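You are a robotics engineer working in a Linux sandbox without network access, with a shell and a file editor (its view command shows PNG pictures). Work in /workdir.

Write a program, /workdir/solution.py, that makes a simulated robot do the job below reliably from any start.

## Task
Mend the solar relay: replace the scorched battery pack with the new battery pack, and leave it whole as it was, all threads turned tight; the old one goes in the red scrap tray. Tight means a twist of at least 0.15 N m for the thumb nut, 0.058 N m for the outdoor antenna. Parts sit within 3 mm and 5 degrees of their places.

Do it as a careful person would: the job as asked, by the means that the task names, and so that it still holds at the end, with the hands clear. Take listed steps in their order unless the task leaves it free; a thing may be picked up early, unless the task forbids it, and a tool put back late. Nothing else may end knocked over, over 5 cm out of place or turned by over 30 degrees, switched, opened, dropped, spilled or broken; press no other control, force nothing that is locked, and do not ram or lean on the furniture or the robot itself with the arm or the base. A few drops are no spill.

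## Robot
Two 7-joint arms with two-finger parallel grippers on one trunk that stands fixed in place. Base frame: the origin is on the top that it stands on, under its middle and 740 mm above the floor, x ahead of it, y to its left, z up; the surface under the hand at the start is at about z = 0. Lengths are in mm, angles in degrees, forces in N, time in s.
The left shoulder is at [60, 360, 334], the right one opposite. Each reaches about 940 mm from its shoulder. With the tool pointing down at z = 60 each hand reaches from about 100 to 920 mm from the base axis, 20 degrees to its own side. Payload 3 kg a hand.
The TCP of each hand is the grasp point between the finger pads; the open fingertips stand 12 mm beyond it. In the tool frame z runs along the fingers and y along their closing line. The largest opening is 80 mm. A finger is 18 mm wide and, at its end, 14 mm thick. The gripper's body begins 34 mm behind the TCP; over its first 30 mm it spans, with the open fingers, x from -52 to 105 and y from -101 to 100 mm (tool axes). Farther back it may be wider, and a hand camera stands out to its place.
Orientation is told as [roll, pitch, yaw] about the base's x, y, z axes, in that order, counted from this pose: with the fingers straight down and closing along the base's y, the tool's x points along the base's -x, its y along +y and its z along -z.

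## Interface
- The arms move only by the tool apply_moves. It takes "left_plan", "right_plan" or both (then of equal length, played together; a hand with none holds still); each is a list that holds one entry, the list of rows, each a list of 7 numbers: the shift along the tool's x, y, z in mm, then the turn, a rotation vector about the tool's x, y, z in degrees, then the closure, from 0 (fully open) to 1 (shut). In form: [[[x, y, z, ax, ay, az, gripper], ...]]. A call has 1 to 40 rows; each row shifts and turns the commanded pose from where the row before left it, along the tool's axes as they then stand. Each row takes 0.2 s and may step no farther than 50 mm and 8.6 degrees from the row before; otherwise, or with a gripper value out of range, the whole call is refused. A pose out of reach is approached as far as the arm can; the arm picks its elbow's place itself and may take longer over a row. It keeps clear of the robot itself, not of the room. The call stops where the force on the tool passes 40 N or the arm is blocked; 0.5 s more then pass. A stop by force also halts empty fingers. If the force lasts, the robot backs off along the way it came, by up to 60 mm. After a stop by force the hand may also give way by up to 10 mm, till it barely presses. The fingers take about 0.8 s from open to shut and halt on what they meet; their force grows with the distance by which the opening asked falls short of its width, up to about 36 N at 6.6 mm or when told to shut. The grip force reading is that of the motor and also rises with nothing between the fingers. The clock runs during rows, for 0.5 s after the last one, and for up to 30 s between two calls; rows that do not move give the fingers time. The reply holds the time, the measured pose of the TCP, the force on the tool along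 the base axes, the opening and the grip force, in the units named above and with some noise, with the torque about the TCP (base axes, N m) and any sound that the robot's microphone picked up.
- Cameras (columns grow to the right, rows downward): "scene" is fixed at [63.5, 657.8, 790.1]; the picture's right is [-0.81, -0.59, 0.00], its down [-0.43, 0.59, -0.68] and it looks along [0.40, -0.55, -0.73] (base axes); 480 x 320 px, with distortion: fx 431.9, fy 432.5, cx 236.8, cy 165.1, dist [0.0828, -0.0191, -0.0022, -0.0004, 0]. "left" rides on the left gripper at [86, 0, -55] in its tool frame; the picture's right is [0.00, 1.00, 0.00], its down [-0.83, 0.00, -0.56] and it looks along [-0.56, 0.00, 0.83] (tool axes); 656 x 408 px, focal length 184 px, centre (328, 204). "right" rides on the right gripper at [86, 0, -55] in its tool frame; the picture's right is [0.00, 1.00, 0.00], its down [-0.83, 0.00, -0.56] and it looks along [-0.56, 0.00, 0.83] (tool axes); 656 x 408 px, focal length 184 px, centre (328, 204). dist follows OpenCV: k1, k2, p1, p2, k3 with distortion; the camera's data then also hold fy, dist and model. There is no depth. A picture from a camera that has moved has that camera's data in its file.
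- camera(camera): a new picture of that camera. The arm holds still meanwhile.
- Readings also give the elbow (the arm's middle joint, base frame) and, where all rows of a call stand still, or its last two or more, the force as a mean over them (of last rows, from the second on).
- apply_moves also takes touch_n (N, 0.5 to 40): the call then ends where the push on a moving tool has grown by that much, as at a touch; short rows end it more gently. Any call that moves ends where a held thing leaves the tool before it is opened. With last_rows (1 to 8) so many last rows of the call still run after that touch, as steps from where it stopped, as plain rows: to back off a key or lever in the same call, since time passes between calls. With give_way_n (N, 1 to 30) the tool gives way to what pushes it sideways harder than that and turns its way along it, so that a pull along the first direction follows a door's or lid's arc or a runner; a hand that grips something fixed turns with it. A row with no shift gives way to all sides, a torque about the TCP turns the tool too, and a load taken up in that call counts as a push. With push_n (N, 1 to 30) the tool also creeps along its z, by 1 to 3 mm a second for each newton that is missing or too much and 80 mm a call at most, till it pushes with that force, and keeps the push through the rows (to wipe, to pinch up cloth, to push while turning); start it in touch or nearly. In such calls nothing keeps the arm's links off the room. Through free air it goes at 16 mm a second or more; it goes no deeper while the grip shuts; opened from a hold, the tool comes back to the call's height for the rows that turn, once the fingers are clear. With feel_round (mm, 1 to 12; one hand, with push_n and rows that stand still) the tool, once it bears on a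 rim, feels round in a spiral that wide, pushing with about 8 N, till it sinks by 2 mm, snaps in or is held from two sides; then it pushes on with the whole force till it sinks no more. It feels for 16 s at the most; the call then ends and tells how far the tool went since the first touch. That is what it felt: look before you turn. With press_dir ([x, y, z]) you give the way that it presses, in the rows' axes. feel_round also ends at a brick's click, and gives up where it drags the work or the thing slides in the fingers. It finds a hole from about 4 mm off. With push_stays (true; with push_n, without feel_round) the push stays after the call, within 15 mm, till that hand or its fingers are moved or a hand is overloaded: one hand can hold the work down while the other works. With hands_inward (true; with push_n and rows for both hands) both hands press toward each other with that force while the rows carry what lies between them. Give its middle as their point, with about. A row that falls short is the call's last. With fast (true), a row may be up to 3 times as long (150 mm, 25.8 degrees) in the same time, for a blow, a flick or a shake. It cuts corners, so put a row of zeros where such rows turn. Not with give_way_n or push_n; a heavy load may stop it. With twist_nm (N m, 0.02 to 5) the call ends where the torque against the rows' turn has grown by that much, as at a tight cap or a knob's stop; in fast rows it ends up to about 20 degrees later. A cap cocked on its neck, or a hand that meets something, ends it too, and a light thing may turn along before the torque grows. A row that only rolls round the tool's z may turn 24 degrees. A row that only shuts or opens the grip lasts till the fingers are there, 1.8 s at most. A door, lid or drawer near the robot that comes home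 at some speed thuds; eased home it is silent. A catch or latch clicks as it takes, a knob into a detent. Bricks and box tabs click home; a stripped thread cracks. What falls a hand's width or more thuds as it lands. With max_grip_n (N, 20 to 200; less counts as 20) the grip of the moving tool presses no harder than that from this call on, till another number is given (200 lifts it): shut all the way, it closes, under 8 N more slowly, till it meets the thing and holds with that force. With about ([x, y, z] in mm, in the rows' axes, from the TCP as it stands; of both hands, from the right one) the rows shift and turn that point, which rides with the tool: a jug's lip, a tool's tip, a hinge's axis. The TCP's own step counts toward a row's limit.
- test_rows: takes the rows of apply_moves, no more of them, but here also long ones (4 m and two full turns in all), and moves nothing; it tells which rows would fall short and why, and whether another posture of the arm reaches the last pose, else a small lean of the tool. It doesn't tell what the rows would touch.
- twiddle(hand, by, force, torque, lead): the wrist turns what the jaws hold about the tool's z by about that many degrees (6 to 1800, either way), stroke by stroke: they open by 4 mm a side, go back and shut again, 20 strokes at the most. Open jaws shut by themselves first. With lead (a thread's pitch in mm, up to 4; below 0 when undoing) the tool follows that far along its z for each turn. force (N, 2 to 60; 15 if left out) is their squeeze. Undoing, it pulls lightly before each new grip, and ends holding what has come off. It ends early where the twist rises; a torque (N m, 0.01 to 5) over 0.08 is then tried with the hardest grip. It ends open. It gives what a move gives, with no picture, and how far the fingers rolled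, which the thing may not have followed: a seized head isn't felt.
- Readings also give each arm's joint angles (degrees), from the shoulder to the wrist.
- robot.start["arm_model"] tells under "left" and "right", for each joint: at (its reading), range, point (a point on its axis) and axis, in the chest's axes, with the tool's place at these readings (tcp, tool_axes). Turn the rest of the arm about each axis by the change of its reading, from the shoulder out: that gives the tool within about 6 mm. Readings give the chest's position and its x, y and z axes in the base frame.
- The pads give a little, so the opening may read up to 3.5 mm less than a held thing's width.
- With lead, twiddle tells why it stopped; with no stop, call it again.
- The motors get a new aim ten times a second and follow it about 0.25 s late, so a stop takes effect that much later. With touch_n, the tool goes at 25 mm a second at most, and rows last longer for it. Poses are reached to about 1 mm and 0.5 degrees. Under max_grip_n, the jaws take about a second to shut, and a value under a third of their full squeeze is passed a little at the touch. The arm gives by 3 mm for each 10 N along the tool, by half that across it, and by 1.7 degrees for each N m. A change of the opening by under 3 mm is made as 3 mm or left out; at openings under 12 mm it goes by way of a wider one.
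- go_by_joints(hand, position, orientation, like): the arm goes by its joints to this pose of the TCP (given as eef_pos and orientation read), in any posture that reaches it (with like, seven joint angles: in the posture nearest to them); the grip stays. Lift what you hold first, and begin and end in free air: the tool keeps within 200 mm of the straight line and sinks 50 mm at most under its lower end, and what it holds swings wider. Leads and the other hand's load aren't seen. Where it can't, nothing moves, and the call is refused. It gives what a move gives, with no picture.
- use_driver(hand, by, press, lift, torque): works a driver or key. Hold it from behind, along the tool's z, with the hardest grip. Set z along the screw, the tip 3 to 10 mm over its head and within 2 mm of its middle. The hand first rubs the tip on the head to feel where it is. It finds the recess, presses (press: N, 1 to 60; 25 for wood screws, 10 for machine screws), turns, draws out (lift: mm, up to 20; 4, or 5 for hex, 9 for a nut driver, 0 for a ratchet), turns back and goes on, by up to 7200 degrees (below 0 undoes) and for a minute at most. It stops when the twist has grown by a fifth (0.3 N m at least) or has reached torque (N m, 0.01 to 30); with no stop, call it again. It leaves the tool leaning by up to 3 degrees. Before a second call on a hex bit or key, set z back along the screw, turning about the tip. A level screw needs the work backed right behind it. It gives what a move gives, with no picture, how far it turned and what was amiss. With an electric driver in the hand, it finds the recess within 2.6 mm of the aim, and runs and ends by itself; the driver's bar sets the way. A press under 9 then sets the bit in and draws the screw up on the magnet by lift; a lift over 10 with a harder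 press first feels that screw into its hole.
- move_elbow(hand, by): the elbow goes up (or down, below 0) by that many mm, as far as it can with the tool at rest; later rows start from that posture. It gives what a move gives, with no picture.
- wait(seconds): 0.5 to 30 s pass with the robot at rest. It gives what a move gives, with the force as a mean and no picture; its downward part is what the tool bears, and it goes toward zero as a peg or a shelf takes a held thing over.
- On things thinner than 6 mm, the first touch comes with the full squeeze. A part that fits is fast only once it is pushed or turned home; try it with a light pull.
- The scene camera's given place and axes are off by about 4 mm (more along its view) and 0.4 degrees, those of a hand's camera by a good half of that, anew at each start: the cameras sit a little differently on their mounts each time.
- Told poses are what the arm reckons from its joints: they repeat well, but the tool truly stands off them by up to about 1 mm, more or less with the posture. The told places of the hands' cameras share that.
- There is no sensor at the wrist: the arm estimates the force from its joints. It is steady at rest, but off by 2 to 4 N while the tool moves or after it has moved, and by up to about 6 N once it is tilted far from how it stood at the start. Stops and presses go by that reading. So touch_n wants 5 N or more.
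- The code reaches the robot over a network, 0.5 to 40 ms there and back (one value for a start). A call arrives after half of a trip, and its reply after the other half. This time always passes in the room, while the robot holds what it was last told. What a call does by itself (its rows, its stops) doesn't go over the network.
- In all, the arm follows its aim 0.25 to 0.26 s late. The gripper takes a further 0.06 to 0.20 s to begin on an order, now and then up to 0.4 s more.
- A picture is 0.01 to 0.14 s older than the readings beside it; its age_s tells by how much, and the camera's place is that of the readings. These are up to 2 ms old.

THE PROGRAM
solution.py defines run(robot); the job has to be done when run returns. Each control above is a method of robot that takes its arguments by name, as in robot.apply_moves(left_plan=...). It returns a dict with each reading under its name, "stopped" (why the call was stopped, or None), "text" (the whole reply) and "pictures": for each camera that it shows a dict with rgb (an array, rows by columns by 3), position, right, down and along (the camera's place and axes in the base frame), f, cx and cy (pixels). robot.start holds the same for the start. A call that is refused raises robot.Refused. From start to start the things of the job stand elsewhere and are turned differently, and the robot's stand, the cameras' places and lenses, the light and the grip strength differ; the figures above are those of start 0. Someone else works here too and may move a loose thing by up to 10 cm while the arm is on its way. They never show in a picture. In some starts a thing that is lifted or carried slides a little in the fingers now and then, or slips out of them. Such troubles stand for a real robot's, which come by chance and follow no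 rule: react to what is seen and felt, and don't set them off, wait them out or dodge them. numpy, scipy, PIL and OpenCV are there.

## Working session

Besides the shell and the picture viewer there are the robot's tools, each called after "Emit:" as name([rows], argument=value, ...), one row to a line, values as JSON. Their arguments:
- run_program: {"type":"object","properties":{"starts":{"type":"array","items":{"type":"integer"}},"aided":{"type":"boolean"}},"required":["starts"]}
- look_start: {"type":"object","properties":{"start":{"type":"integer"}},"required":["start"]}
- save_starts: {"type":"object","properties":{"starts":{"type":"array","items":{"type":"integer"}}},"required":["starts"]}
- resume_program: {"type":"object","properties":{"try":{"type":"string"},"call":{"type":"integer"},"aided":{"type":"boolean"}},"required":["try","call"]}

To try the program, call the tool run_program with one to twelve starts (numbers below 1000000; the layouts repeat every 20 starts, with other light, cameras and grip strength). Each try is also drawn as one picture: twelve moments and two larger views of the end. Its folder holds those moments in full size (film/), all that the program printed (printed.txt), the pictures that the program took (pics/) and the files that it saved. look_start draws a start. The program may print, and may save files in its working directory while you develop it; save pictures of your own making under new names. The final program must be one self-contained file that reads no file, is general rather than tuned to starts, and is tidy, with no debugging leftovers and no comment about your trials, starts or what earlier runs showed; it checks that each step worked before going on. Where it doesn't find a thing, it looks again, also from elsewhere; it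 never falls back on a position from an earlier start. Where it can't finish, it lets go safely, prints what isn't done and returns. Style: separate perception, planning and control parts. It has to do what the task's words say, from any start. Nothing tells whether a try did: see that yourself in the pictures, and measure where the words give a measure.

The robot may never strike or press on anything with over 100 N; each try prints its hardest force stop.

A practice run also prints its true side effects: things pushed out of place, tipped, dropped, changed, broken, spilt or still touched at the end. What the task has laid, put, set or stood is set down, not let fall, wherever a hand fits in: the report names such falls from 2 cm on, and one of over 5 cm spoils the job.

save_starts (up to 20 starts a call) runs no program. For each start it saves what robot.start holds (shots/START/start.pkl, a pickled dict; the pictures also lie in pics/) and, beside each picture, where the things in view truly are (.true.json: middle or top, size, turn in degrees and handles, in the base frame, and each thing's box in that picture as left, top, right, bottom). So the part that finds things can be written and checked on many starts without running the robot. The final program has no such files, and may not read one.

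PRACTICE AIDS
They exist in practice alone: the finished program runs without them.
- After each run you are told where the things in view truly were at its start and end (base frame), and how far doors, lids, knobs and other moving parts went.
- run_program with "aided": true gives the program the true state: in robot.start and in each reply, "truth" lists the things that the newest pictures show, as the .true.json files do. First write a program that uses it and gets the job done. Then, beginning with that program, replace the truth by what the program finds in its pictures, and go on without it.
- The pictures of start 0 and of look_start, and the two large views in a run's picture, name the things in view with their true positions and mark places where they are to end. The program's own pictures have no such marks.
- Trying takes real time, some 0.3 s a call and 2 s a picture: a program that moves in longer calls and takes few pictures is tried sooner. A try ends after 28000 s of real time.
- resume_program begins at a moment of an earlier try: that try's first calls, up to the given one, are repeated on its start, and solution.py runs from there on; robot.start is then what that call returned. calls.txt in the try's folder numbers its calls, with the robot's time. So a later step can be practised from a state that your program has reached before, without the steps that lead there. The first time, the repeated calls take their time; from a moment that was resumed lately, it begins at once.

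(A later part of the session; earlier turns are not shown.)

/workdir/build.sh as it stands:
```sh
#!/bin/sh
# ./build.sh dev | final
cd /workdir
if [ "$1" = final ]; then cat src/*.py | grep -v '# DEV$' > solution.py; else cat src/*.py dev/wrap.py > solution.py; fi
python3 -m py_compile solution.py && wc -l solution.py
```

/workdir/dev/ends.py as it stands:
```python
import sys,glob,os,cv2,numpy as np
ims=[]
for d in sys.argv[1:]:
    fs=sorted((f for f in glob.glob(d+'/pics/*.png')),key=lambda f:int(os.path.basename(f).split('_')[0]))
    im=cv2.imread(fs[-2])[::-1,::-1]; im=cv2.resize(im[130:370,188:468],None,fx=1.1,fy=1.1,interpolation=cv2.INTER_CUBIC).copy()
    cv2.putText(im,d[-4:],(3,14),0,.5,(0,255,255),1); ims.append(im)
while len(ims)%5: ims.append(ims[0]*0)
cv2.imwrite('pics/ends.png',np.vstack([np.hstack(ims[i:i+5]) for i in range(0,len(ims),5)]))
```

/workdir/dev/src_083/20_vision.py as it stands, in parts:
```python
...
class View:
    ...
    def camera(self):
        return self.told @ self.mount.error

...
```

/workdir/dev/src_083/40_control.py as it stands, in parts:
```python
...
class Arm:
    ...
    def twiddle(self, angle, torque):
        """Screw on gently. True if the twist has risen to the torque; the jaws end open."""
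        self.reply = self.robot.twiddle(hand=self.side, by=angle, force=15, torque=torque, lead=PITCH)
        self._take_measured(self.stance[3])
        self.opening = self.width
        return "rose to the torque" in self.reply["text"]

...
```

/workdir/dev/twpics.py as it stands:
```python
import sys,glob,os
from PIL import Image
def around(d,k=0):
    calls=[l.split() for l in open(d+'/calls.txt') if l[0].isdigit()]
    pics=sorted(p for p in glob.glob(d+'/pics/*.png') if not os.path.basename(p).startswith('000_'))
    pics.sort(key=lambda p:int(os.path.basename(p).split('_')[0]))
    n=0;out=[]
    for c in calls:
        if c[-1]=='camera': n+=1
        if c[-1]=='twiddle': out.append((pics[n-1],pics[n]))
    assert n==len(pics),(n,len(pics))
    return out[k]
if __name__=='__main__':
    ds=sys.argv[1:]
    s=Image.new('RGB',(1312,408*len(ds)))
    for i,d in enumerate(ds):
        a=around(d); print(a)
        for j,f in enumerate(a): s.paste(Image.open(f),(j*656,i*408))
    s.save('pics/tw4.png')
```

Emit:
run_program(starts=[7100,7101,7102,7103,7104,7105,7106,7107,7108,7118])

```text
start 7100: the program ran to its end; ended at 913 s after 586 calls; force stops 0; side effects: none; picture: runs/084_start7100/film.png
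truly, at the start (base frame, mm): relay base middle [373.0, 83.0, 38.0], turned -167.0 degrees; solar cover middle [373.0, 83.0, 47.0], turned -167.0 degrees; new battery pack middle [346.0, 285.0, 10.0], turned -117.0 degrees; thumb nut middle [416.0, 93.0, 75.0], turned -167.0 degrees; thumb nut middle [330.0, 73.0, 75.0], turned -167.0 degrees; outdoor antenna middle [447.0, 74.0, 115.0], turned -167.0 degrees; red scrap tray top [397.0, -251.0, 4.0], turned -86.0 degrees; leaflet middle [614.0, 206.0, 133.0], turned -82.0 degrees; red scrap tray middle [397.0, -251.0, 12.0], turned -86.0 degrees
truly, at the end (base frame, mm): relay base middle [373.0, 80.0, 38.0], turned -167.0 degrees; solar cover middle [374.0, 81.0, 47.0], turned -166.0 degrees; new battery pack middle [373.0, 80.0, 20.0], turned -167.0 degrees; thumb nut middle [416.0, 90.0, 75.0], turned 101.0 degrees; thumb nut middle [331.0, 70.0, 75.0], turned 119.0 degrees; outdoor antenna middle [448.0, 71.0, 115.0], turned 51.0 degrees; scorched battery pack middle [398.0, -250.0, 14.0], turned 94.0 degrees; red scrap tray top [397.0, -251.0, 4.0], turned -86.0 degrees; brown postal box lid flap middle [303.0, -870.0, 2.0], turned to 0.0 degrees (shut 90.0, open 0.0)
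truly, parts that move: brown postal box lid flap turns from 90 (shut) to 0 (open) degrees: 0 at the start, 0 to 0 on the way, 0 at the end
The thumb nut is tight: it took 0.25 N m.
The thumb nut is tight: it took 0.34 N m.
The antenna is tight: it took 0.13 N m.
The relay is mended.

start 7101: the program ran to its end; ended at 922 s after 579 calls; force stops 0; side effects: none; picture: runs/084_start7101/film.png
truly, at the start (base frame, mm): relay base middle [227.0, 111.0, 38.0], turned -117.0 degrees; solar cover middle [227.0, 111.0, 47.0], turned -117.0 degrees; new battery pack middle [385.0, 22.0, 10.0], turned -90.0 degrees; thumb nut middle [247.0, 150.0, 75.0], turned -117.0 degrees; thumb nut middle [207.0, 71.0, 75.0], turned -117.0 degrees; outdoor antenna middle [282.0, 161.0, 115.0], turned -117.0 degrees; red scrap tray top [351.0, -181.0, 4.0], turned -125.0 degrees; leaflet middle [623.0, 146.0, 133.0], turned -81.0 degrees
truly, at the end (base frame, mm): new battery pack middle [221.0, 114.0, 20.0], turned -116.0 degrees; brown postal box lid flap middle [303.0, -870.0, 2.0], turned to 0.0 degrees (shut 90.0, open 0.0)
truly, parts that move: brown postal box lid flap turns from 90 (shut) to 0 (open) degrees: 0 at the start, 0 to 0 on the way, 0 at the end
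The thumb nut is tight: it took 0.25 N m.
The thumb nut is tight: it took 0.36 N m.
The antenna is tight: it took 0.16 N m.
The relay is mended.

start 7102: the program ran to its end; ended at 1000 s after 601 calls; force stops 1, the hardest at 40 N; side effects: none; picture: runs/084_start7102/film.png
truly, at the start (base frame, mm): relay base middle [278.0, 56.0, 38.0], turned -132.0 degrees; solar cover middle [278.0, 56.0, 47.0], turned -132.0 degrees; new battery pack middle [282.0, 228.0, 10.0], turned 177.0 degrees; thumb nut middle [308.0, 89.0, 75.0], turned -132.0 degrees; thumb nut middle [249.0, 24.0, 75.0], turned -132.0 degrees; outdoor antenna middle [345.0, 91.0, 115.0], turned -132.0 degrees; red scrap tray top [293.0, -167.0, 4.0], turned 145.0 degrees; leaflet middle [567.0, -147.0, 133.0], turned -77.0 degrees; red scrap tray middle [293.0, -167.0, 12.0], turned 145.0 degrees
truly, at the end (base frame, mm): relay base middle [280.0, 52.0, 38.0], turned -131.0 degrees; solar cover middle [280.0, 51.0, 47.0], turned -131.0 degrees; thumb nut middle [251.0, 19.0, 75.0], turned -173.0 degrees
The thumb nut is tight: it took 0.34 N m.
The thumb nut is tight: it took 0.30 N m.
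The antenna is tight: it took 0.12 N m.
The relay is mended.

start 7103: the program ran to its end; ended at 987 s after 658 calls; force stops 0; side effects: none; picture: runs/084_start7103/film.png
truly, at the start (base frame, mm): relay base middle [186.0, 128.0, 38.0], turned -72.0 degrees; solar cover middle [186.0, 128.0, 47.0], turned -72.0 degrees; new battery pack middle [329.0, 118.0, 10.0], turned -13.0 degrees; thumb nut middle [172.0, 170.0, 75.0], turned -72.0 degrees; thumb nut middle [199.0, 86.0, 75.0], turned -72.0 degrees; outdoor antenna middle [189.0, 202.0, 115.0], turned -72.0 degrees; red scrap tray top [320.0, -94.0, 4.0], turned -58.0 degrees; leaflet middle [576.0, 55.0, 133.0], turned -91.0 degrees; red scrap tray middle [320.0, -94.0, 12.0], turned -58.0 degrees
truly, at the end (base frame, mm): relay base middle [187.0, 133.0, 38.0], turned -75.0 degrees; solar cover middle [187.0, 133.0, 47.0], turned -75.0 degrees; new battery pack middle [187.0, 133.0, 20.0], turned -75.0 degrees; thumb nut middle [176.0, 175.0, 75.0], turned -164.0 degrees; thumb nut middle [199.0, 90.0, 75.0], turned -89.0 degrees; outdoor antenna middle [194.0, 207.0, 115.0], turned 165.0 degrees; scorched battery pack middle [320.0, -93.0, 14.0], turned -58.0 degrees; red scrap tray top [320.0, -94.0, 4.0], turned -58.0 degrees
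The thumb nut is tight: it took 0.21 N m.
The thumb nut is tight: it took 0.31 N m.
The antenna is tight: it took 0.09 N m.
The relay is mended.

start 7104: the program ran to its end; ended at 957 s after 603 calls; force stops 0; side effects: none; picture: runs/084_start7104/film.png
truly, at the start (base frame, mm): relay base middle [176.0, 68.0, 38.0], turned -122.0 degrees; solar cover middle [176.0, 68.0, 47.0], turned -122.0 degrees; new battery pack middle [321.0, 172.0, 10.0], turned -113.0 degrees; thumb nut middle [200.0, 105.0, 75.0], turned -122.0 degrees; thumb nut middle [153.0, 31.0, 75.0], turned -122.0 degrees; outdoor antenna middle [235.0, 114.0, 115.0], turned -122.0 degrees; red scrap tray top [511.0, -96.0, 4.0], turned -84.0 degrees; red scrap tray middle [511.0, -96.0, 12.0], turned -84.0 degrees; leaflet middle [620.0, 232.0, 133.0], turned -90.0 degrees
truly, at the end (base frame, mm): relay base middle [177.0, 67.0, 38.0], turned -122.0 degrees; solar cover middle [177.0, 68.0, 47.0], turned -122.0 degrees; new battery pack middle [177.0, 67.0, 20.0], turned -122.0 degrees; thumb nut middle [201.0, 105.0, 75.0], turned 164.0 degrees; outdoor antenna middle [237.0, 113.0, 115.0], turned 105.0 degrees; red scrap tray top [511.0, -96.0, 4.0], turned -84.0 degrees; brown postal box lid flap middle [303.0, -870.0, 2.0], turned to 0.0 degrees (shut 90.0, open 0.0)
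truly, parts that move: brown postal box lid flap turns from 90 (shut) to 0 (open) degrees: 0 at the start, 0 to 0 on the way, 0 at the end
The thumb nut is tight: it took 0.34 N m.
The thumb nut is tight: it took 0.27 N m.
The antenna is tight: it took 0.16 N m.
The relay is mended.

start 7105: the program ran to its end; ended at 963 s after 611 calls; force stops 0; side effects: none; picture: runs/084_start7105/film.png
truly, at the start (base frame, mm): relay base middle [333.0, 184.0, 38.0], turned -135.0 degrees; solar cover middle [333.0, 184.0, 47.0], turned -135.0 degrees; new battery pack middle [520.0, 317.0, 10.0], turned 76.0 degrees; thumb nut middle [364.0, 215.0, 75.0], turned -135.0 degrees; thumb nut middle [302.0, 153.0, 75.0], turned -135.0 degrees; outdoor antenna middle [401.0, 215.0, 115.0], turned -135.0 degrees; red scrap tray top [332.0, -108.0, 4.0], turned -65.0 degrees; leaflet middle [629.0, -72.0, 133.0], turned -96.0 degrees; red scrap tray middle [332.0, -108.0, 12.0], turned -65.0 degrees
truly, at the end (base frame, mm): relay base middle [333.0, 184.0, 38.0], turned -134.0 degrees; short sleeve middle [363.0, 216.0, 41.0], turned -139.0 degrees; solar cover middle [333.0, 184.0, 47.0], turned -134.0 degrees; new battery pack middle [333.0, 184.0, 20.0], turned -134.0 degrees; thumb nut middle [364.0, 215.0, 75.0], turned 155.0 degrees; thumb nut middle [303.0, 152.0, 75.0], turned 157.0 degrees; outdoor antenna middle [400.0, 216.0, 115.0], turned 89.0 degrees; scorched battery pack middle [332.0, -107.0, 14.0], turned -65.0 degrees; red scrap tray top [332.0, -108.0, 4.0], turned -65.0 degrees
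The thumb nut is tight: it took 0.26 N m.
The thumb nut is tight: it took 0.23 N m.
The antenna is tight: it took 0.09 N m.
The relay is mended.

start 7106: the program ran to its end; ended at 980 s after 636 calls; force stops 0; side effects: none; picture: runs/084_start7106/film.png
truly, at the start (base frame, mm): relay base middle [336.0, 65.0, 38.0], turned -119.0 degrees; solar cover middle [336.0, 65.0, 47.0], turned -119.0 degrees; new battery pack middle [445.0, 211.0, 10.0], turned -9.0 degrees; thumb nut middle [357.0, 103.0, 75.0], turned -119.0 degrees; thumb nut middle [314.0, 26.0, 75.0], turned -119.0 degrees; outdoor antenna middle [392.0, 113.0, 115.0], turned -119.0 degrees; red scrap tray top [367.0, -178.0, 4.0], turned -38.0 degrees; leaflet middle [598.0, -187.0, 133.0], turned -86.0 degrees; red scrap tray middle [367.0, -178.0, 12.0], turned -38.0 degrees
truly, at the end (base frame, mm): relay base middle [333.0, 66.0, 38.0], turned -118.0 degrees; solar cover middle [333.0, 67.0, 47.0], turned -118.0 degrees; new battery pack middle [333.0, 66.0, 20.0], turned -118.0 degrees; thumb nut middle [354.0, 105.0, 75.0], turned -78.0 degrees; thumb nut middle [313.0, 27.0, 75.0], turned 154.0 degrees; outdoor antenna middle [389.0, 116.0, 115.0], turned 110.0 degrees; scorched battery pack middle [367.0, -178.0, 14.0], turned -38.0 degrees; red scrap tray top [367.0, -178.0, 4.0], turned -38.0 degrees
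Setback with the cover: a part has slipped out.
The thumb nut is tight: it took 0.30 N m.
The thumb nut is tight: it took 0.28 N m.
The antenna is tight: it took 0.13 N m.
The relay is mended.

start 7107: the program ran to its end; ended at 997 s after 615 calls; force stops 0; side effects: none; picture: runs/084_start7107/film.png
truly, at the start (base frame, mm): relay base middle [262.0, -135.0, 38.0], turned -112.0 degrees; solar cover middle [262.0, -135.0, 47.0], turned -112.0 degrees; new battery pack middle [338.0, 163.0, 10.0], turned 31.0 degrees; thumb nut middle [279.0, -94.0, 75.0], turned -112.0 degrees; thumb nut middle [246.0, -176.0, 75.0], turned -112.0 degrees; outdoor antenna middle [312.0, -80.0, 115.0], turned -112.0 degrees; red scrap tray top [227.0, -377.0, 4.0], turned -103.0 degrees; leaflet middle [559.0, -13.0, 133.0], turned -90.0 degrees; red scrap tray middle [227.0, -377.0, 12.0], turned -103.0 degrees
truly, at the end (base frame, mm): relay base middle [265.0, -131.0, 38.0], turned -116.0 degrees; solar cover middle [266.0, -131.0, 47.0], turned -116.0 degrees; thumb nut middle [284.0, -92.0, 75.0], turned 171.0 degrees; thumb nut middle [246.0, -171.0, 75.0], turned -153.0 degrees; outdoor antenna middle [319.0, -80.0, 115.0], turned 115.0 degrees; scorched battery pack middle [235.0, -355.0, 14.0], turned -162.0 degrees; red scrap tray top [227.0, -377.0, 4.0], turned -103.0 degrees
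Setback with the old pack: a part has slipped out.
The thumb nut is tight: it took 0.24 N m.
The thumb nut is tight: it took 0.28 N m.
The antenna is tight: it took 0.18 N m.
The relay is mended.

start 7108: the program ran to its end; ended at 989 s after 629 calls; force stops 0; side effects: none; picture: runs/084_start7108/film.png
truly, at the start (base frame, mm): relay base middle [386.0, 166.0, 38.0], turned -85.0 degrees; solar cover middle [386.0, 166.0, 47.0], turned -85.0 degrees; new battery pack middle [303.0, 365.0, 10.0], turned 140.0 degrees; thumb nut middle [382.0, 210.0, 75.0], turned -85.0 degrees; thumb nut middle [389.0, 122.0, 75.0], turned -85.0 degrees; outdoor antenna middle [406.0, 238.0, 115.0], turned -85.0 degrees; red scrap tray top [362.0, -110.0, 4.0], turned -106.0 degrees; leaflet middle [597.0, 183.0, 133.0], turned -80.0 degrees; red scrap tray middle [362.0, -110.0, 12.0], turned -106.0 degrees
truly, at the end (base frame, mm): relay base middle [381.0, 164.0, 38.0], turned -85.0 degrees; solar cover middle [380.0, 164.0, 47.0], turned -85.0 degrees; new battery pack middle [381.0, 164.0, 20.0], turned -85.0 degrees; thumb nut middle [377.0, 208.0, 75.0], turned -158.0 degrees; thumb nut middle [385.0, 120.0, 75.0], turned 148.0 degrees; outdoor antenna middle [401.0, 236.0, 115.0], turned 143.0 degrees; scorched battery pack middle [362.0, -109.0, 14.0], turned -106.0 degrees; red scrap tray top [362.0, -110.0, 4.0], turned -106.0 degrees
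The thumb nut is tight: it took 0.19 N m.
The thumb nut is tight: it took 0.21 N m.
The antenna is tight: it took 0.12 N m.
The relay is mended.

start 7118: the program ran to its end; ended at 1099 s after 676 calls; force stops 0; side effects: none; picture: runs/084_start7118/film.png
truly, at the start (base frame, mm): relay base middle [256.0, 120.0, 38.0], turned -137.0 degrees; solar cover middle [256.0, 120.0, 47.0], turned -137.0 degrees; new battery pack middle [419.0, 260.0, 10.0], turned -118.0 degrees; thumb nut middle [289.0, 150.0, 75.0], turned -137.0 degrees; thumb nut middle [224.0, 90.0, 75.0], turned -137.0 degrees; outdoor antenna middle [325.0, 149.0, 115.0], turned -137.0 degrees; leaflet middle [553.0, -23.0, 133.0], turned -102.0 degrees
truly, at the end (base frame, mm): relay base middle [256.0, 124.0, 38.0], turned -133.0 degrees; solar cover middle [256.0, 125.0, 47.0], turned -133.0 degrees; new battery pack middle [256.0, 124.0, 20.0], turned -133.0 degrees; thumb nut middle [286.0, 156.0, 75.0], turned 150.0 degrees; outdoor antenna middle [322.0, 158.0, 115.0], turned 84.0 degrees
Setback with the old pack: a part has slipped out.
Setback with the new pack: a part has slipped out.
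The thumb nut is tight: it took 0.34 N m.
The thumb nut is tight: it took 0.35 N m.
The antenna is tight: it took 0.11 N m.
The relay is mended.
```

```bash
cd /workdir && python3 dev/ends.py runs/084_*
```

```text
(no output)
```

View /workdir/pics/ends.png

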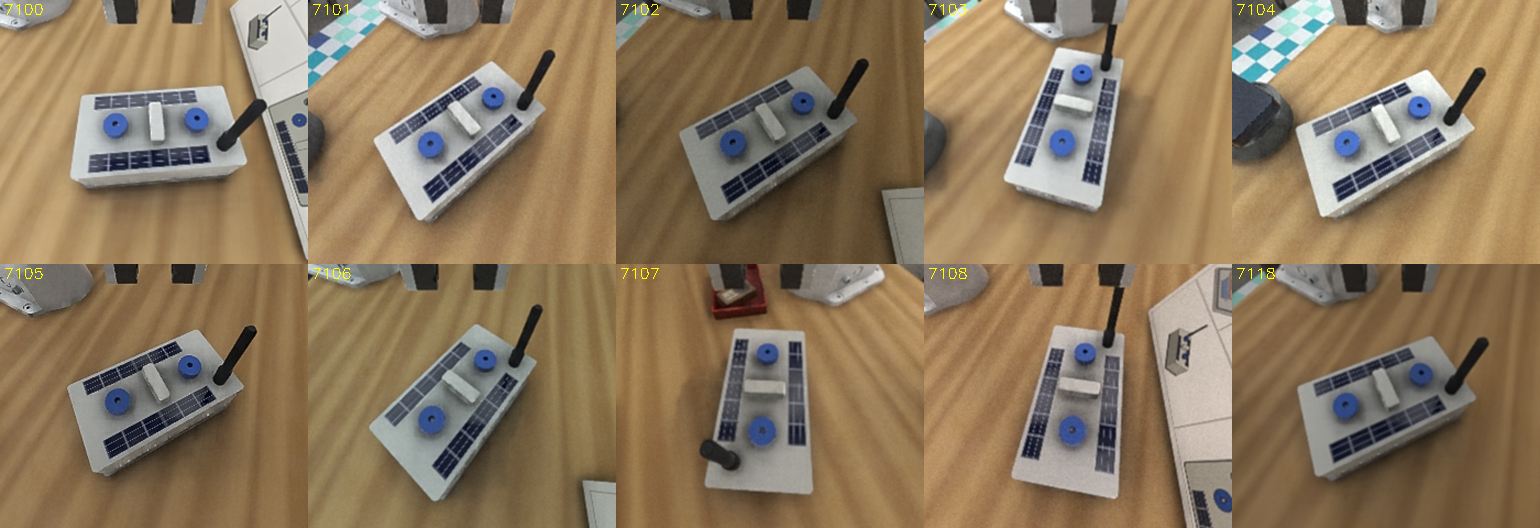

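```bash
cd /workdir && python3 - <<'E'
import glob
from PIL import Image, ImageDraw
ds=['7101','7102','7104','7118','7107','7106']
s=Image.new('RGB',(1440,640))
for i,d in enumerate(ds):
    f=sorted(glob.glob(f'runs/084_start{d}/film/*.png'))[-1]
    im=Image.open(f).convert('RGB').resize((480,320)); ImageDraw.Draw(im).text((5,5),d,fill='yellow'); s.paste(im,((i%3)*480,(i//3)*320))
s.save('pics/lastframes.png')
E
head -3 runs/084_start7102/calls.txt; grep -v "apply_moves$\|camera$\|test_rows$" runs/084_start7102/calls.txt | head -30
```

```text
1 0.9 s apply_moves
2 1.9 s apply_moves
3 4.8 s apply_moves
223 356.4 s move_elbow
232 366.8 s move_elbow
235 374.1 s go_by_joints
254 397.9 s go_by_joints
422 658.5 s twiddle
427 668.2 s twiddle
432 677.9 s twiddle
437 697.1 s twiddle
442 715.5 s twiddle
447 730.7 s twiddle
505 827.4 s twiddle
510 837.1 s twiddle
515 847.1 s twiddle
520 865.9 s twiddle
562 929.8 s twiddle
567 940.1 s twiddle
572 950.7 s twiddle
577 968.2 s twiddle
```

View /workdir/pics/lastframes.png

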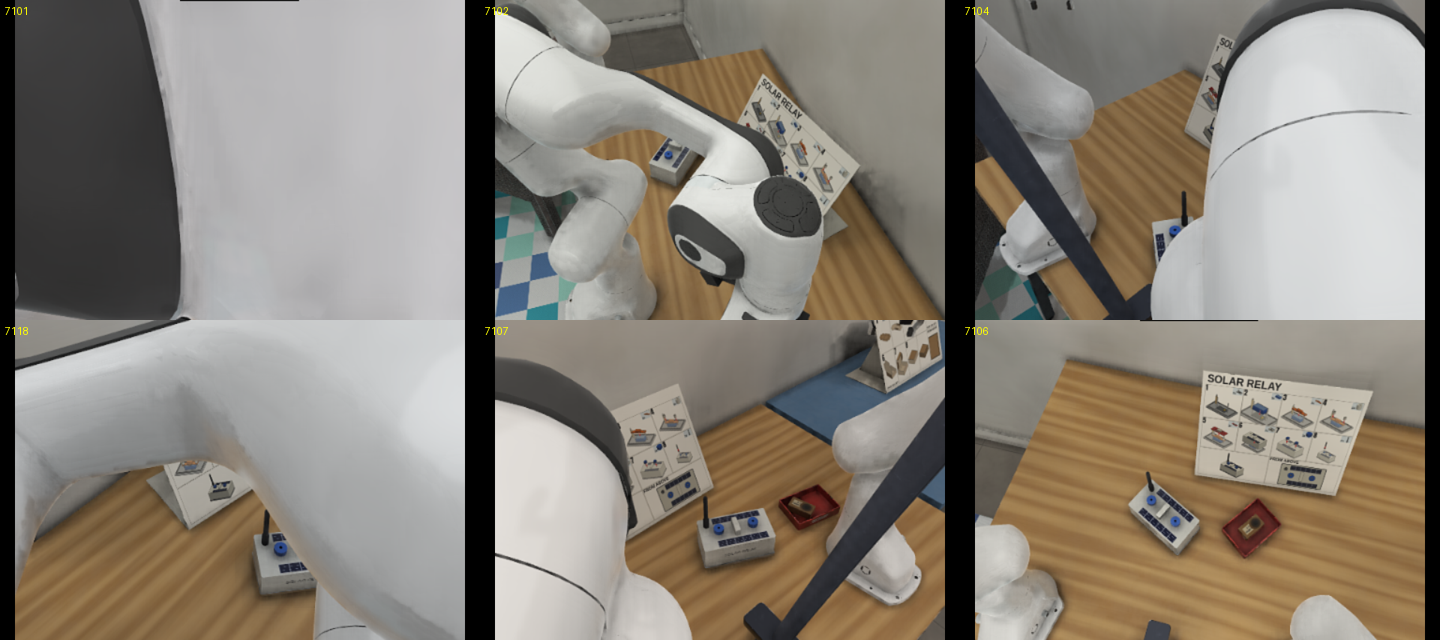

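```bash
cd /workdir && python3 - <<'E'
import glob,numpy as np
from PIL import Image, ImageDraw
ds=['7101','7102','7104','7118']
s=Image.new('RGB',(1312,816))
for i,d in enumerate(ds):
    fs=sorted(glob.glob(f'runs/084_start{d}/pics/*.png'),key=lambda p:int(p.split('/')[-1].split('_')[0]))[-25:]
    def red(f):
        a=np.array(Image.open(f).convert('RGB')).astype(float); return ((a[...,0]>2.0*a[...,1])&(a[...,0]>50)).sum()
    f=max(fs,key=red)
    im=Image.open(f).convert('RGB'); ImageDraw.Draw(im).text((5,5),d+' '+f[-14:],fill='yellow'); s.paste(im,((i%2)*656,(i//2)*408))
s.save('pics/trays.png')
E
```

```text
(no output)
```

View /workdir/pics/trays.png

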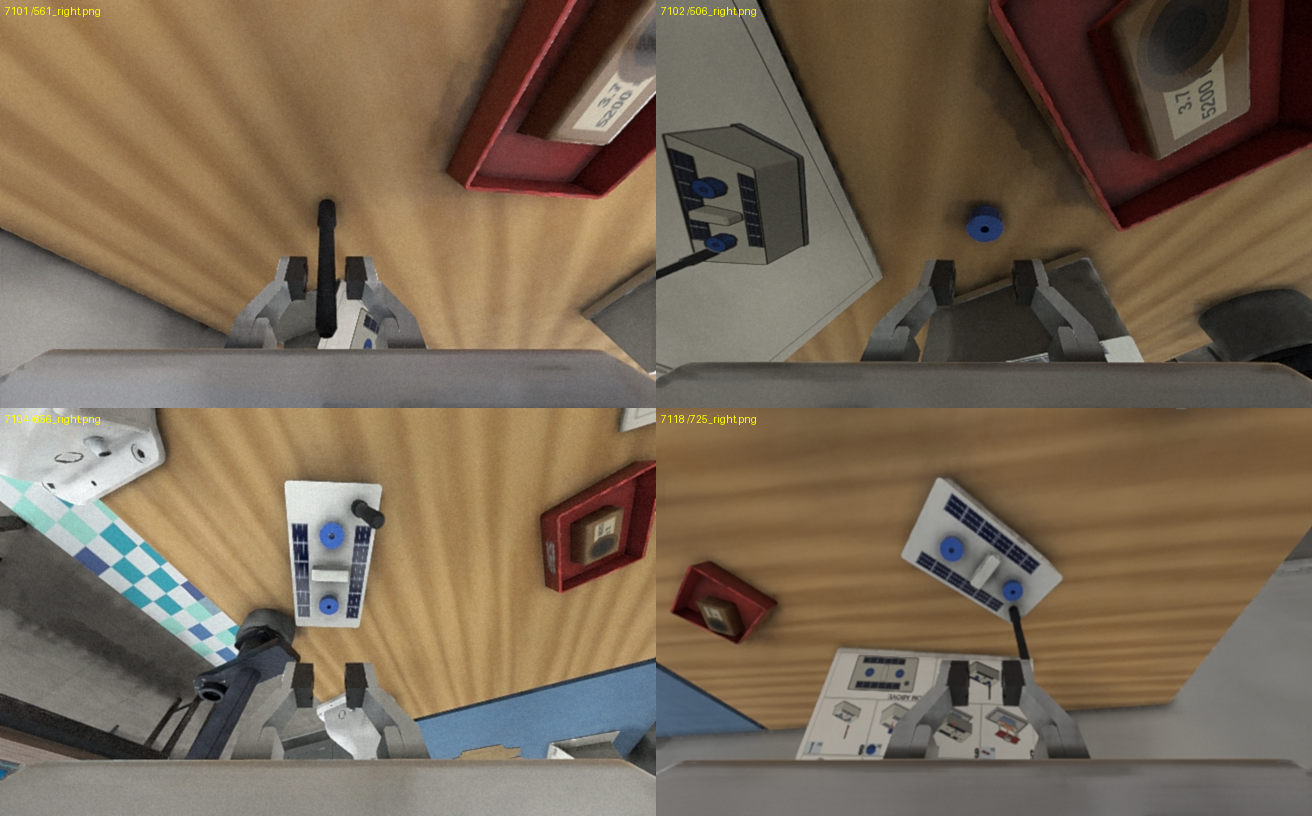

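```bash
cd /workdir && sed -n 420,456p runs/084_start7102/calls.txt | awk '{printf "%s:%s:%s ", $1,$2,substr($4,1,3)}'; echo; for d in runs/084_*; do echo -n "$d "; awk '/twiddle/{printf "%.0f ", $2-p} {p=$2} END{print ""}' $d/calls.txt; done; python3 - <<'E'
import sys; sys.path.insert(0,'dev')
from twpics import *
s=Image.new('RGB',(1312,816))
for i,k in enumerate((2,3,4,5)):
    s.paste(Image.open(around('runs/084_start7102',k)[1]),((i%2)*656,(i//2)*408))
s.save('pics/tw4.png')
E
```

```text
420:650.5:app 421:652.5:app 422:658.5:twi 423:659.4:app 424:659.5:cam 425:660.7:app 426:661.9:app 427:668.2:twi 428:669.1:app 429:669.1:cam 430:670.4:app 431:671.6:app 432:677.9:twi 433:678.8:app 434:678.9:cam 435:680.1:app 436:681.3:app 437:697.1:twi 438:698.0:app 439:698.0:cam 440:699.3:app 441:700.1:app 442:715.5:twi 443:716.5:app 444:716.5:cam 445:717.8:app 446:719.0:app 447:730.7:twi 448:731.9:app 449:733.6:app 450:734.5:app 451:735.2:app 452:736.5:app 453:736.6:cam 454:736.8:tes 455:739.7:app 456:739.7:cam 
runs/084_start7100 6 7 6 14 7 6 6 15 7 6 7 13 
runs/084_start7101 6 6 6 14 7 7 7 14 6 7 6 14 
runs/084_start7102 6 6 6 16 15 12 7 6 6 15 6 7 7 14 
runs/084_start7103 7 6 6 13 6 6 6 15 7 6 7 13 
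runs/084_start7104 7 6 7 16 13 7 6 6 7 12 7 6 7 13 
runs/084_start7105 6 6 6 15 6 6 6 15 6 6 7 14 
runs/084_start7106 6 7 6 14 7 7 6 15 7 6 7 14 
runs/084_start7107 6 6 6 15 6 6 6 14 7 7 6 15 
runs/084_start7108 6 6 6 15 13 6 6 7 15 7 6 7 13 
runs/084_start7118 6 6 7 16 12 6 6 6 15 7 6 7 14 
```

View /workdir/pics/tw4.png

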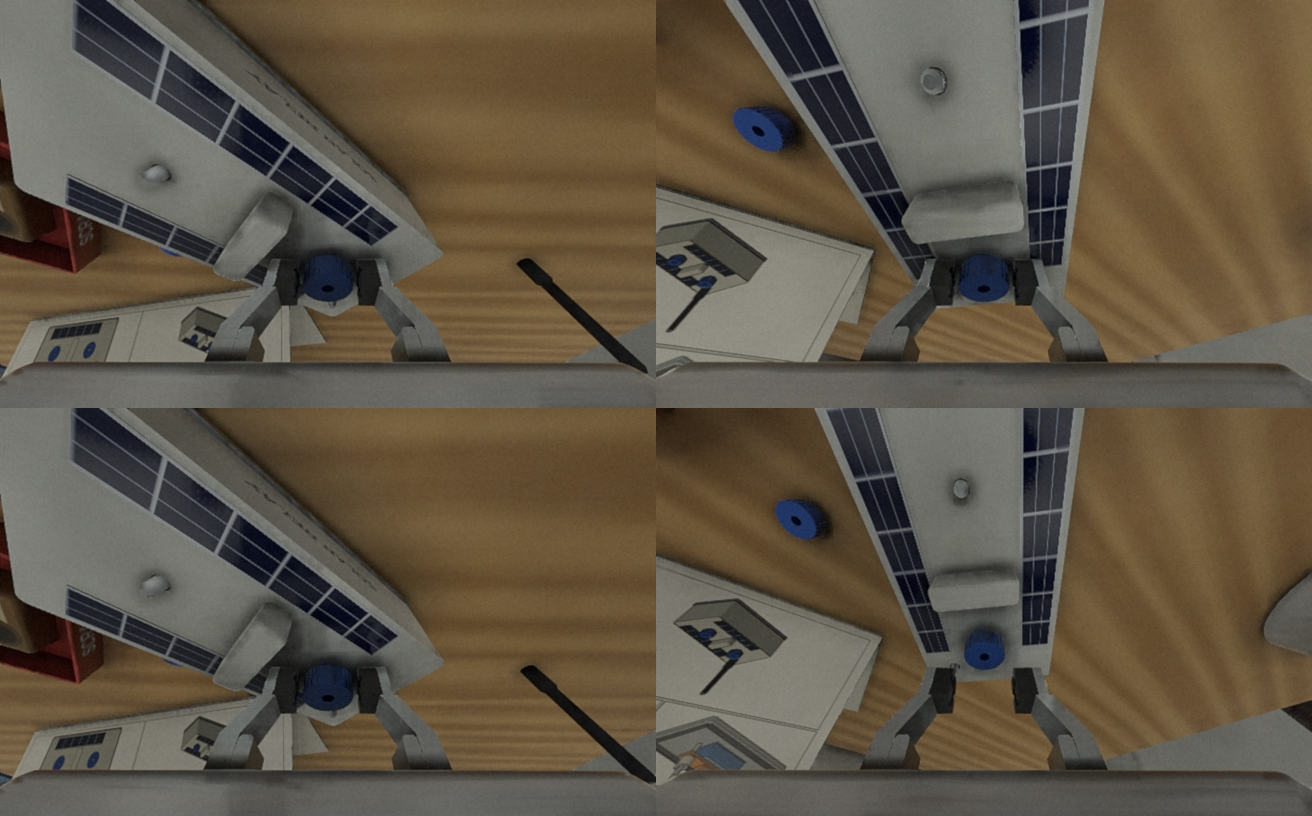

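```bash
cd /workdir && cat > solution.py <<'E'
def run(robot):
    print([l[:120] for l in robot.start['text'].split('\n') if not l.startswith(('left','chest'))])
E
python3 - <<'E'
calls=[l.split() for l in open('/workdir/runs/084_start7102/calls.txt')]
print(' '.join(f'{c[0]}:{c[1]}:{c[3][:3]}' for c in calls[205:300]))
E
```

```text
206:336.1:app 207:336.2:tes 208:338.8:app 209:338.8:cam 210:339.8:app 211:342.2:app 212:343.6:app 213:344.9:app 214:345.0:cam 215:345.2:tes 216:348.5:app 217:348.5:cam 218:349.5:app 219:351.9:app 220:351.9:cam 221:352.9:app 222:354.6:app 223:356.4:mov 224:356.5:tes 225:359.2:app 226:359.2:cam 227:360.3:app 228:363.0:app 229:363.9:app 230:365.2:app 231:365.2:cam 232:366.8:mov 233:366.9:tes 234:369.6:app 235:374.1:go_ 236:374.2:tes 237:376.3:app 238:376.4:cam 239:377.3:app 240:379.6:app 241:379.7:cam 242:380.9:app 243:382.6:app 244:382.9:tes 245:385.6:app 246:385.6:cam 247:386.6:app 248:389.2:app 249:390.3:app 250:391.6:app 251:391.7:cam 252:391.8:tes 253:393.8:app 254:397.9:go_ 255:398.0:tes 256:401.1:app 257:401.1:cam 258:402.1:app 259:404.4:app 260:404.4:cam 261:406.1:app 262:408.2:app 263:408.4:tes 264:411.7:app 265:411.7:cam 266:412.7:app 267:419.6:app 268:420.5:app 269:421.9:app 270:421.9:cam 271:422.0:tes 272:426.5:app 273:426.6:cam 274:427.5:app 275:429.8:app 276:429.9:cam 277:431.0:app 278:431.1:tes 279:433.6:app 280:433.7:cam 281:434.6:app 282:439.4:app 283:442.1:app 284:442.1:cam 285:443.1:app 286:448.1:app 287:450.8:app 288:450.8:cam 289:451.8:app 290:457.1:app 291:459.8:app 292:460.8:app 293:462.2:app 294:464.1:app 295:464.1:cam 296:464.3:tes 297:468.8:app 298:468.8:cam 299:469.8:app 300:472.1:app
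```

Emit:
resume_program(try="runs/084_start7102", call=437)

```text
start 7102: the program ran to its end; ended at 697 s after 0 calls; force stops 1, the hardest at 40 N; side effects: none; picture: runs/085_start7102/film.png
truly, at the start (base frame, mm): relay base middle [278.0, 56.0, 38.0], turned -132.0 degrees; solar cover middle [278.0, 56.0, 47.0], turned -132.0 degrees; new battery pack middle [282.0, 228.0, 10.0], turned 177.0 degrees; thumb nut middle [308.0, 89.0, 75.0], turned -132.0 degrees; thumb nut middle [249.0, 24.0, 75.0], turned -132.0 degrees; outdoor antenna middle [345.0, 91.0, 115.0], turned -132.0 degrees; red scrap tray top [293.0, -167.0, 4.0], turned 145.0 degrees; leaflet middle [567.0, -147.0, 133.0], turned -77.0 degrees; red scrap tray middle [293.0, -167.0, 12.0], turned 145.0 degrees
truly, at the end (base frame, mm): relay base middle [279.0, 53.0, 38.0], turned -131.0 degrees; solar cover middle [279.0, 53.0, 47.0], turned -131.0 degrees; thumb nut middle [308.0, 86.0, 75.0], turned 170.0 degrees; thumb nut middle [349.0, -60.0, 8.0], turned 148.0 degrees; scorched battery pack middle [295.0, -169.0, 14.0], turned -35.0 degrees; red scrap tray top [293.0, -167.0, 4.0], turned 145.0 degrees; red scrap tray middle [293.0, -167.0, 12.0], turned 145.0 degrees; leaflet middle [567.0, -147.0, 133.0], turned -77.0 degrees
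['clock: 697.1', 'right_eef_pos: [307.7, 86.5, 81.2]', 'right_orientation: [0.0, 0.0, 39.3]', 'right_contact_force: [0.0, -0.4, 0.1]', 'right_mean force: [0.06, -0.34, 0.12]', 'right_wrist_torque: [-0.03, -0.08, -0.05]', 'right_grip_width: 38.4', 'right_gripper_force: 0.0', 'right_joint angles: [37.3, 22.0, 21.6, 134.4, -18.2, 26.2, 34.6]', 'right_elbow: [191.8, -221.0, 597.9]', 'stops so far: 1, the hardest at 40 N', 'fingers rolled: 60.0', 'strokes: 2']
```

```bash
cd /workdir && ./build.sh final && cmp solution.py dev/final_084.py
```

```text
2355 solution.py
```

```bash
cd /workdir && cat > solution.py <<'E'
def run(robot):
    def mv(rows,**g): return robot.apply_moves(right_plan=[rows],**g)
    def show(r): print([r[k] for k in ('clock','right_eef_pos','right_orientation','right_grip_width')], [l[:90] for l in r['text'].split('\n') if not l.startswith(('clock','left','right','chest'))]); return r
    mv([[0,0,0,0,0,0,0.6]])
    show(mv([[0,0,0,0,0,-19.7,0.6]]))
    show(robot.twiddle(hand='right',by=60,force=15,torque=0.18,lead=1.0))
    robot.camera(camera='right')
E
```

```text
(no output)
```

Emit:
resume_program(try="runs/084_start7102", call=437)

```text
start 7102: the program ran to its end; ended at 710 s after 4 calls; force stops 0; side effects: none; picture: runs/086_start7102/film.png
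truly, at the start (base frame, mm): relay base middle [278.0, 56.0, 38.0], turned -132.0 degrees; solar cover middle [278.0, 56.0, 47.0], turned -132.0 degrees; new battery pack middle [282.0, 228.0, 10.0], turned 177.0 degrees; thumb nut middle [308.0, 89.0, 75.0], turned -132.0 degrees; thumb nut middle [249.0, 24.0, 75.0], turned -132.0 degrees; outdoor antenna middle [345.0, 91.0, 115.0], turned -132.0 degrees; red scrap tray top [293.0, -167.0, 4.0], turned 145.0 degrees; leaflet middle [567.0, -147.0, 133.0], turned -77.0 degrees; red scrap tray middle [293.0, -167.0, 12.0], turned 145.0 degrees
truly, at the end (base frame, mm): relay base middle [279.0, 53.0, 38.0], turned -131.0 degrees; solar cover middle [279.0, 53.0, 47.0], turned -131.0 degrees; thumb nut middle [308.0, 86.0, 75.0], turned 161.0 degrees; thumb nut middle [349.0, -60.0, 8.0], turned 148.0 degrees; outdoor antenna middle [396.0, 308.0, 48.0], turned 54.0 degrees; scorched battery pack middle [295.0, -169.0, 14.0], turned -35.0 degrees; red scrap tray top [293.0, -167.0, 4.0], turned 145.0 degrees; red scrap tray middle [293.0, -167.0, 12.0], turned 145.0 degrees; leaflet middle [567.0, -147.0, 133.0], turned -77.0 degrees
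[698.7, [307.6, 86.7, 81.3], [-0.1, 0.0, 59.1], 32.4] ['stops so far: 1, the hardest at 40 N']
[709.9, [307.9, 86.5, 81.1], [0.0, 0.0, 55.2], 38.2] ['stops so far: 1, the hardest at 40 N', 'fingers rolled: 2.0', 'strokes: 2', 'stopped: the twist at the wrist rose to the torque asked for']
```

```bash
cd /workdir && ./build.sh final && cmp solution.py dev/final_084.py
```

```text
2355 solution.py
```

```bash
cd /workdir && cat > solution.py <<'E'
def run(robot):
    print([l[:120] for l in robot.start['text'].split('\n') if not l.startswith(('left','chest'))])
E
```

```text
(no output)
```

Emit:
resume_program(try="runs/084_start7102", call=442)

```text
start 7102: the program ran to its end; ended at 716 s after 0 calls; force stops 0; side effects: none; picture: runs/087_start7102/film.png
truly, at the start (base frame, mm): relay base middle [278.0, 56.0, 38.0], turned -132.0 degrees; solar cover middle [278.0, 56.0, 47.0], turned -132.0 degrees; new battery pack middle [282.0, 228.0, 10.0], turned 177.0 degrees; thumb nut middle [308.0, 89.0, 75.0], turned -132.0 degrees; thumb nut middle [249.0, 24.0, 75.0], turned -132.0 degrees; outdoor antenna middle [345.0, 91.0, 115.0], turned -132.0 degrees; red scrap tray top [293.0, -167.0, 4.0], turned 145.0 degrees; leaflet middle [567.0, -147.0, 133.0], turned -77.0 degrees; red scrap tray middle [293.0, -167.0, 12.0], turned 145.0 degrees
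truly, at the end (base frame, mm): relay base middle [279.0, 53.0, 38.0], turned -132.0 degrees; solar cover middle [279.0, 53.0, 47.0], turned -131.0 degrees; thumb nut middle [308.0, 86.0, 75.0], turned 160.0 degrees; thumb nut middle [349.0, -60.0, 8.0], turned 148.0 degrees; outdoor antenna middle [396.0, 308.0, 48.0], turned 54.0 degrees; scorched battery pack middle [295.0, -169.0, 14.0], turned -35.0 degrees; red scrap tray top [293.0, -167.0, 4.0], turned 145.0 degrees; red scrap tray middle [293.0, -167.0, 12.0], turned 145.0 degrees; leaflet middle [567.0, -147.0, 133.0], turned -77.0 degrees
['clock: 715.5', 'right_eef_pos: [307.4, 86.0, 81.0]', 'right_orientation: [0.0, 0.1, -1.6]', 'right_contact_force: [0.4, 0.9, 0.8]', 'right_mean force: [0.49, 0.74, 0.68]', 'right_wrist_torque: [-0.17, 0.09, 0.0]', 'right_grip_width: 38.3', 'right_gripper_force: 0.0', 'right_joint angles: [48.3, 20.7, 11.6, 134.9, -9.4, 25.2, 69.2]', 'right_elbow: [171.8, -209.0, 600.9]', 'stops so far: 1, the hardest at 40 N', 'fingers rolled: 60.0', 'strokes: 3']
```

```bash
cd /workdir && ./build.sh final && cmp solution.py dev/final_084.py
```

```text
2355 solution.py
```

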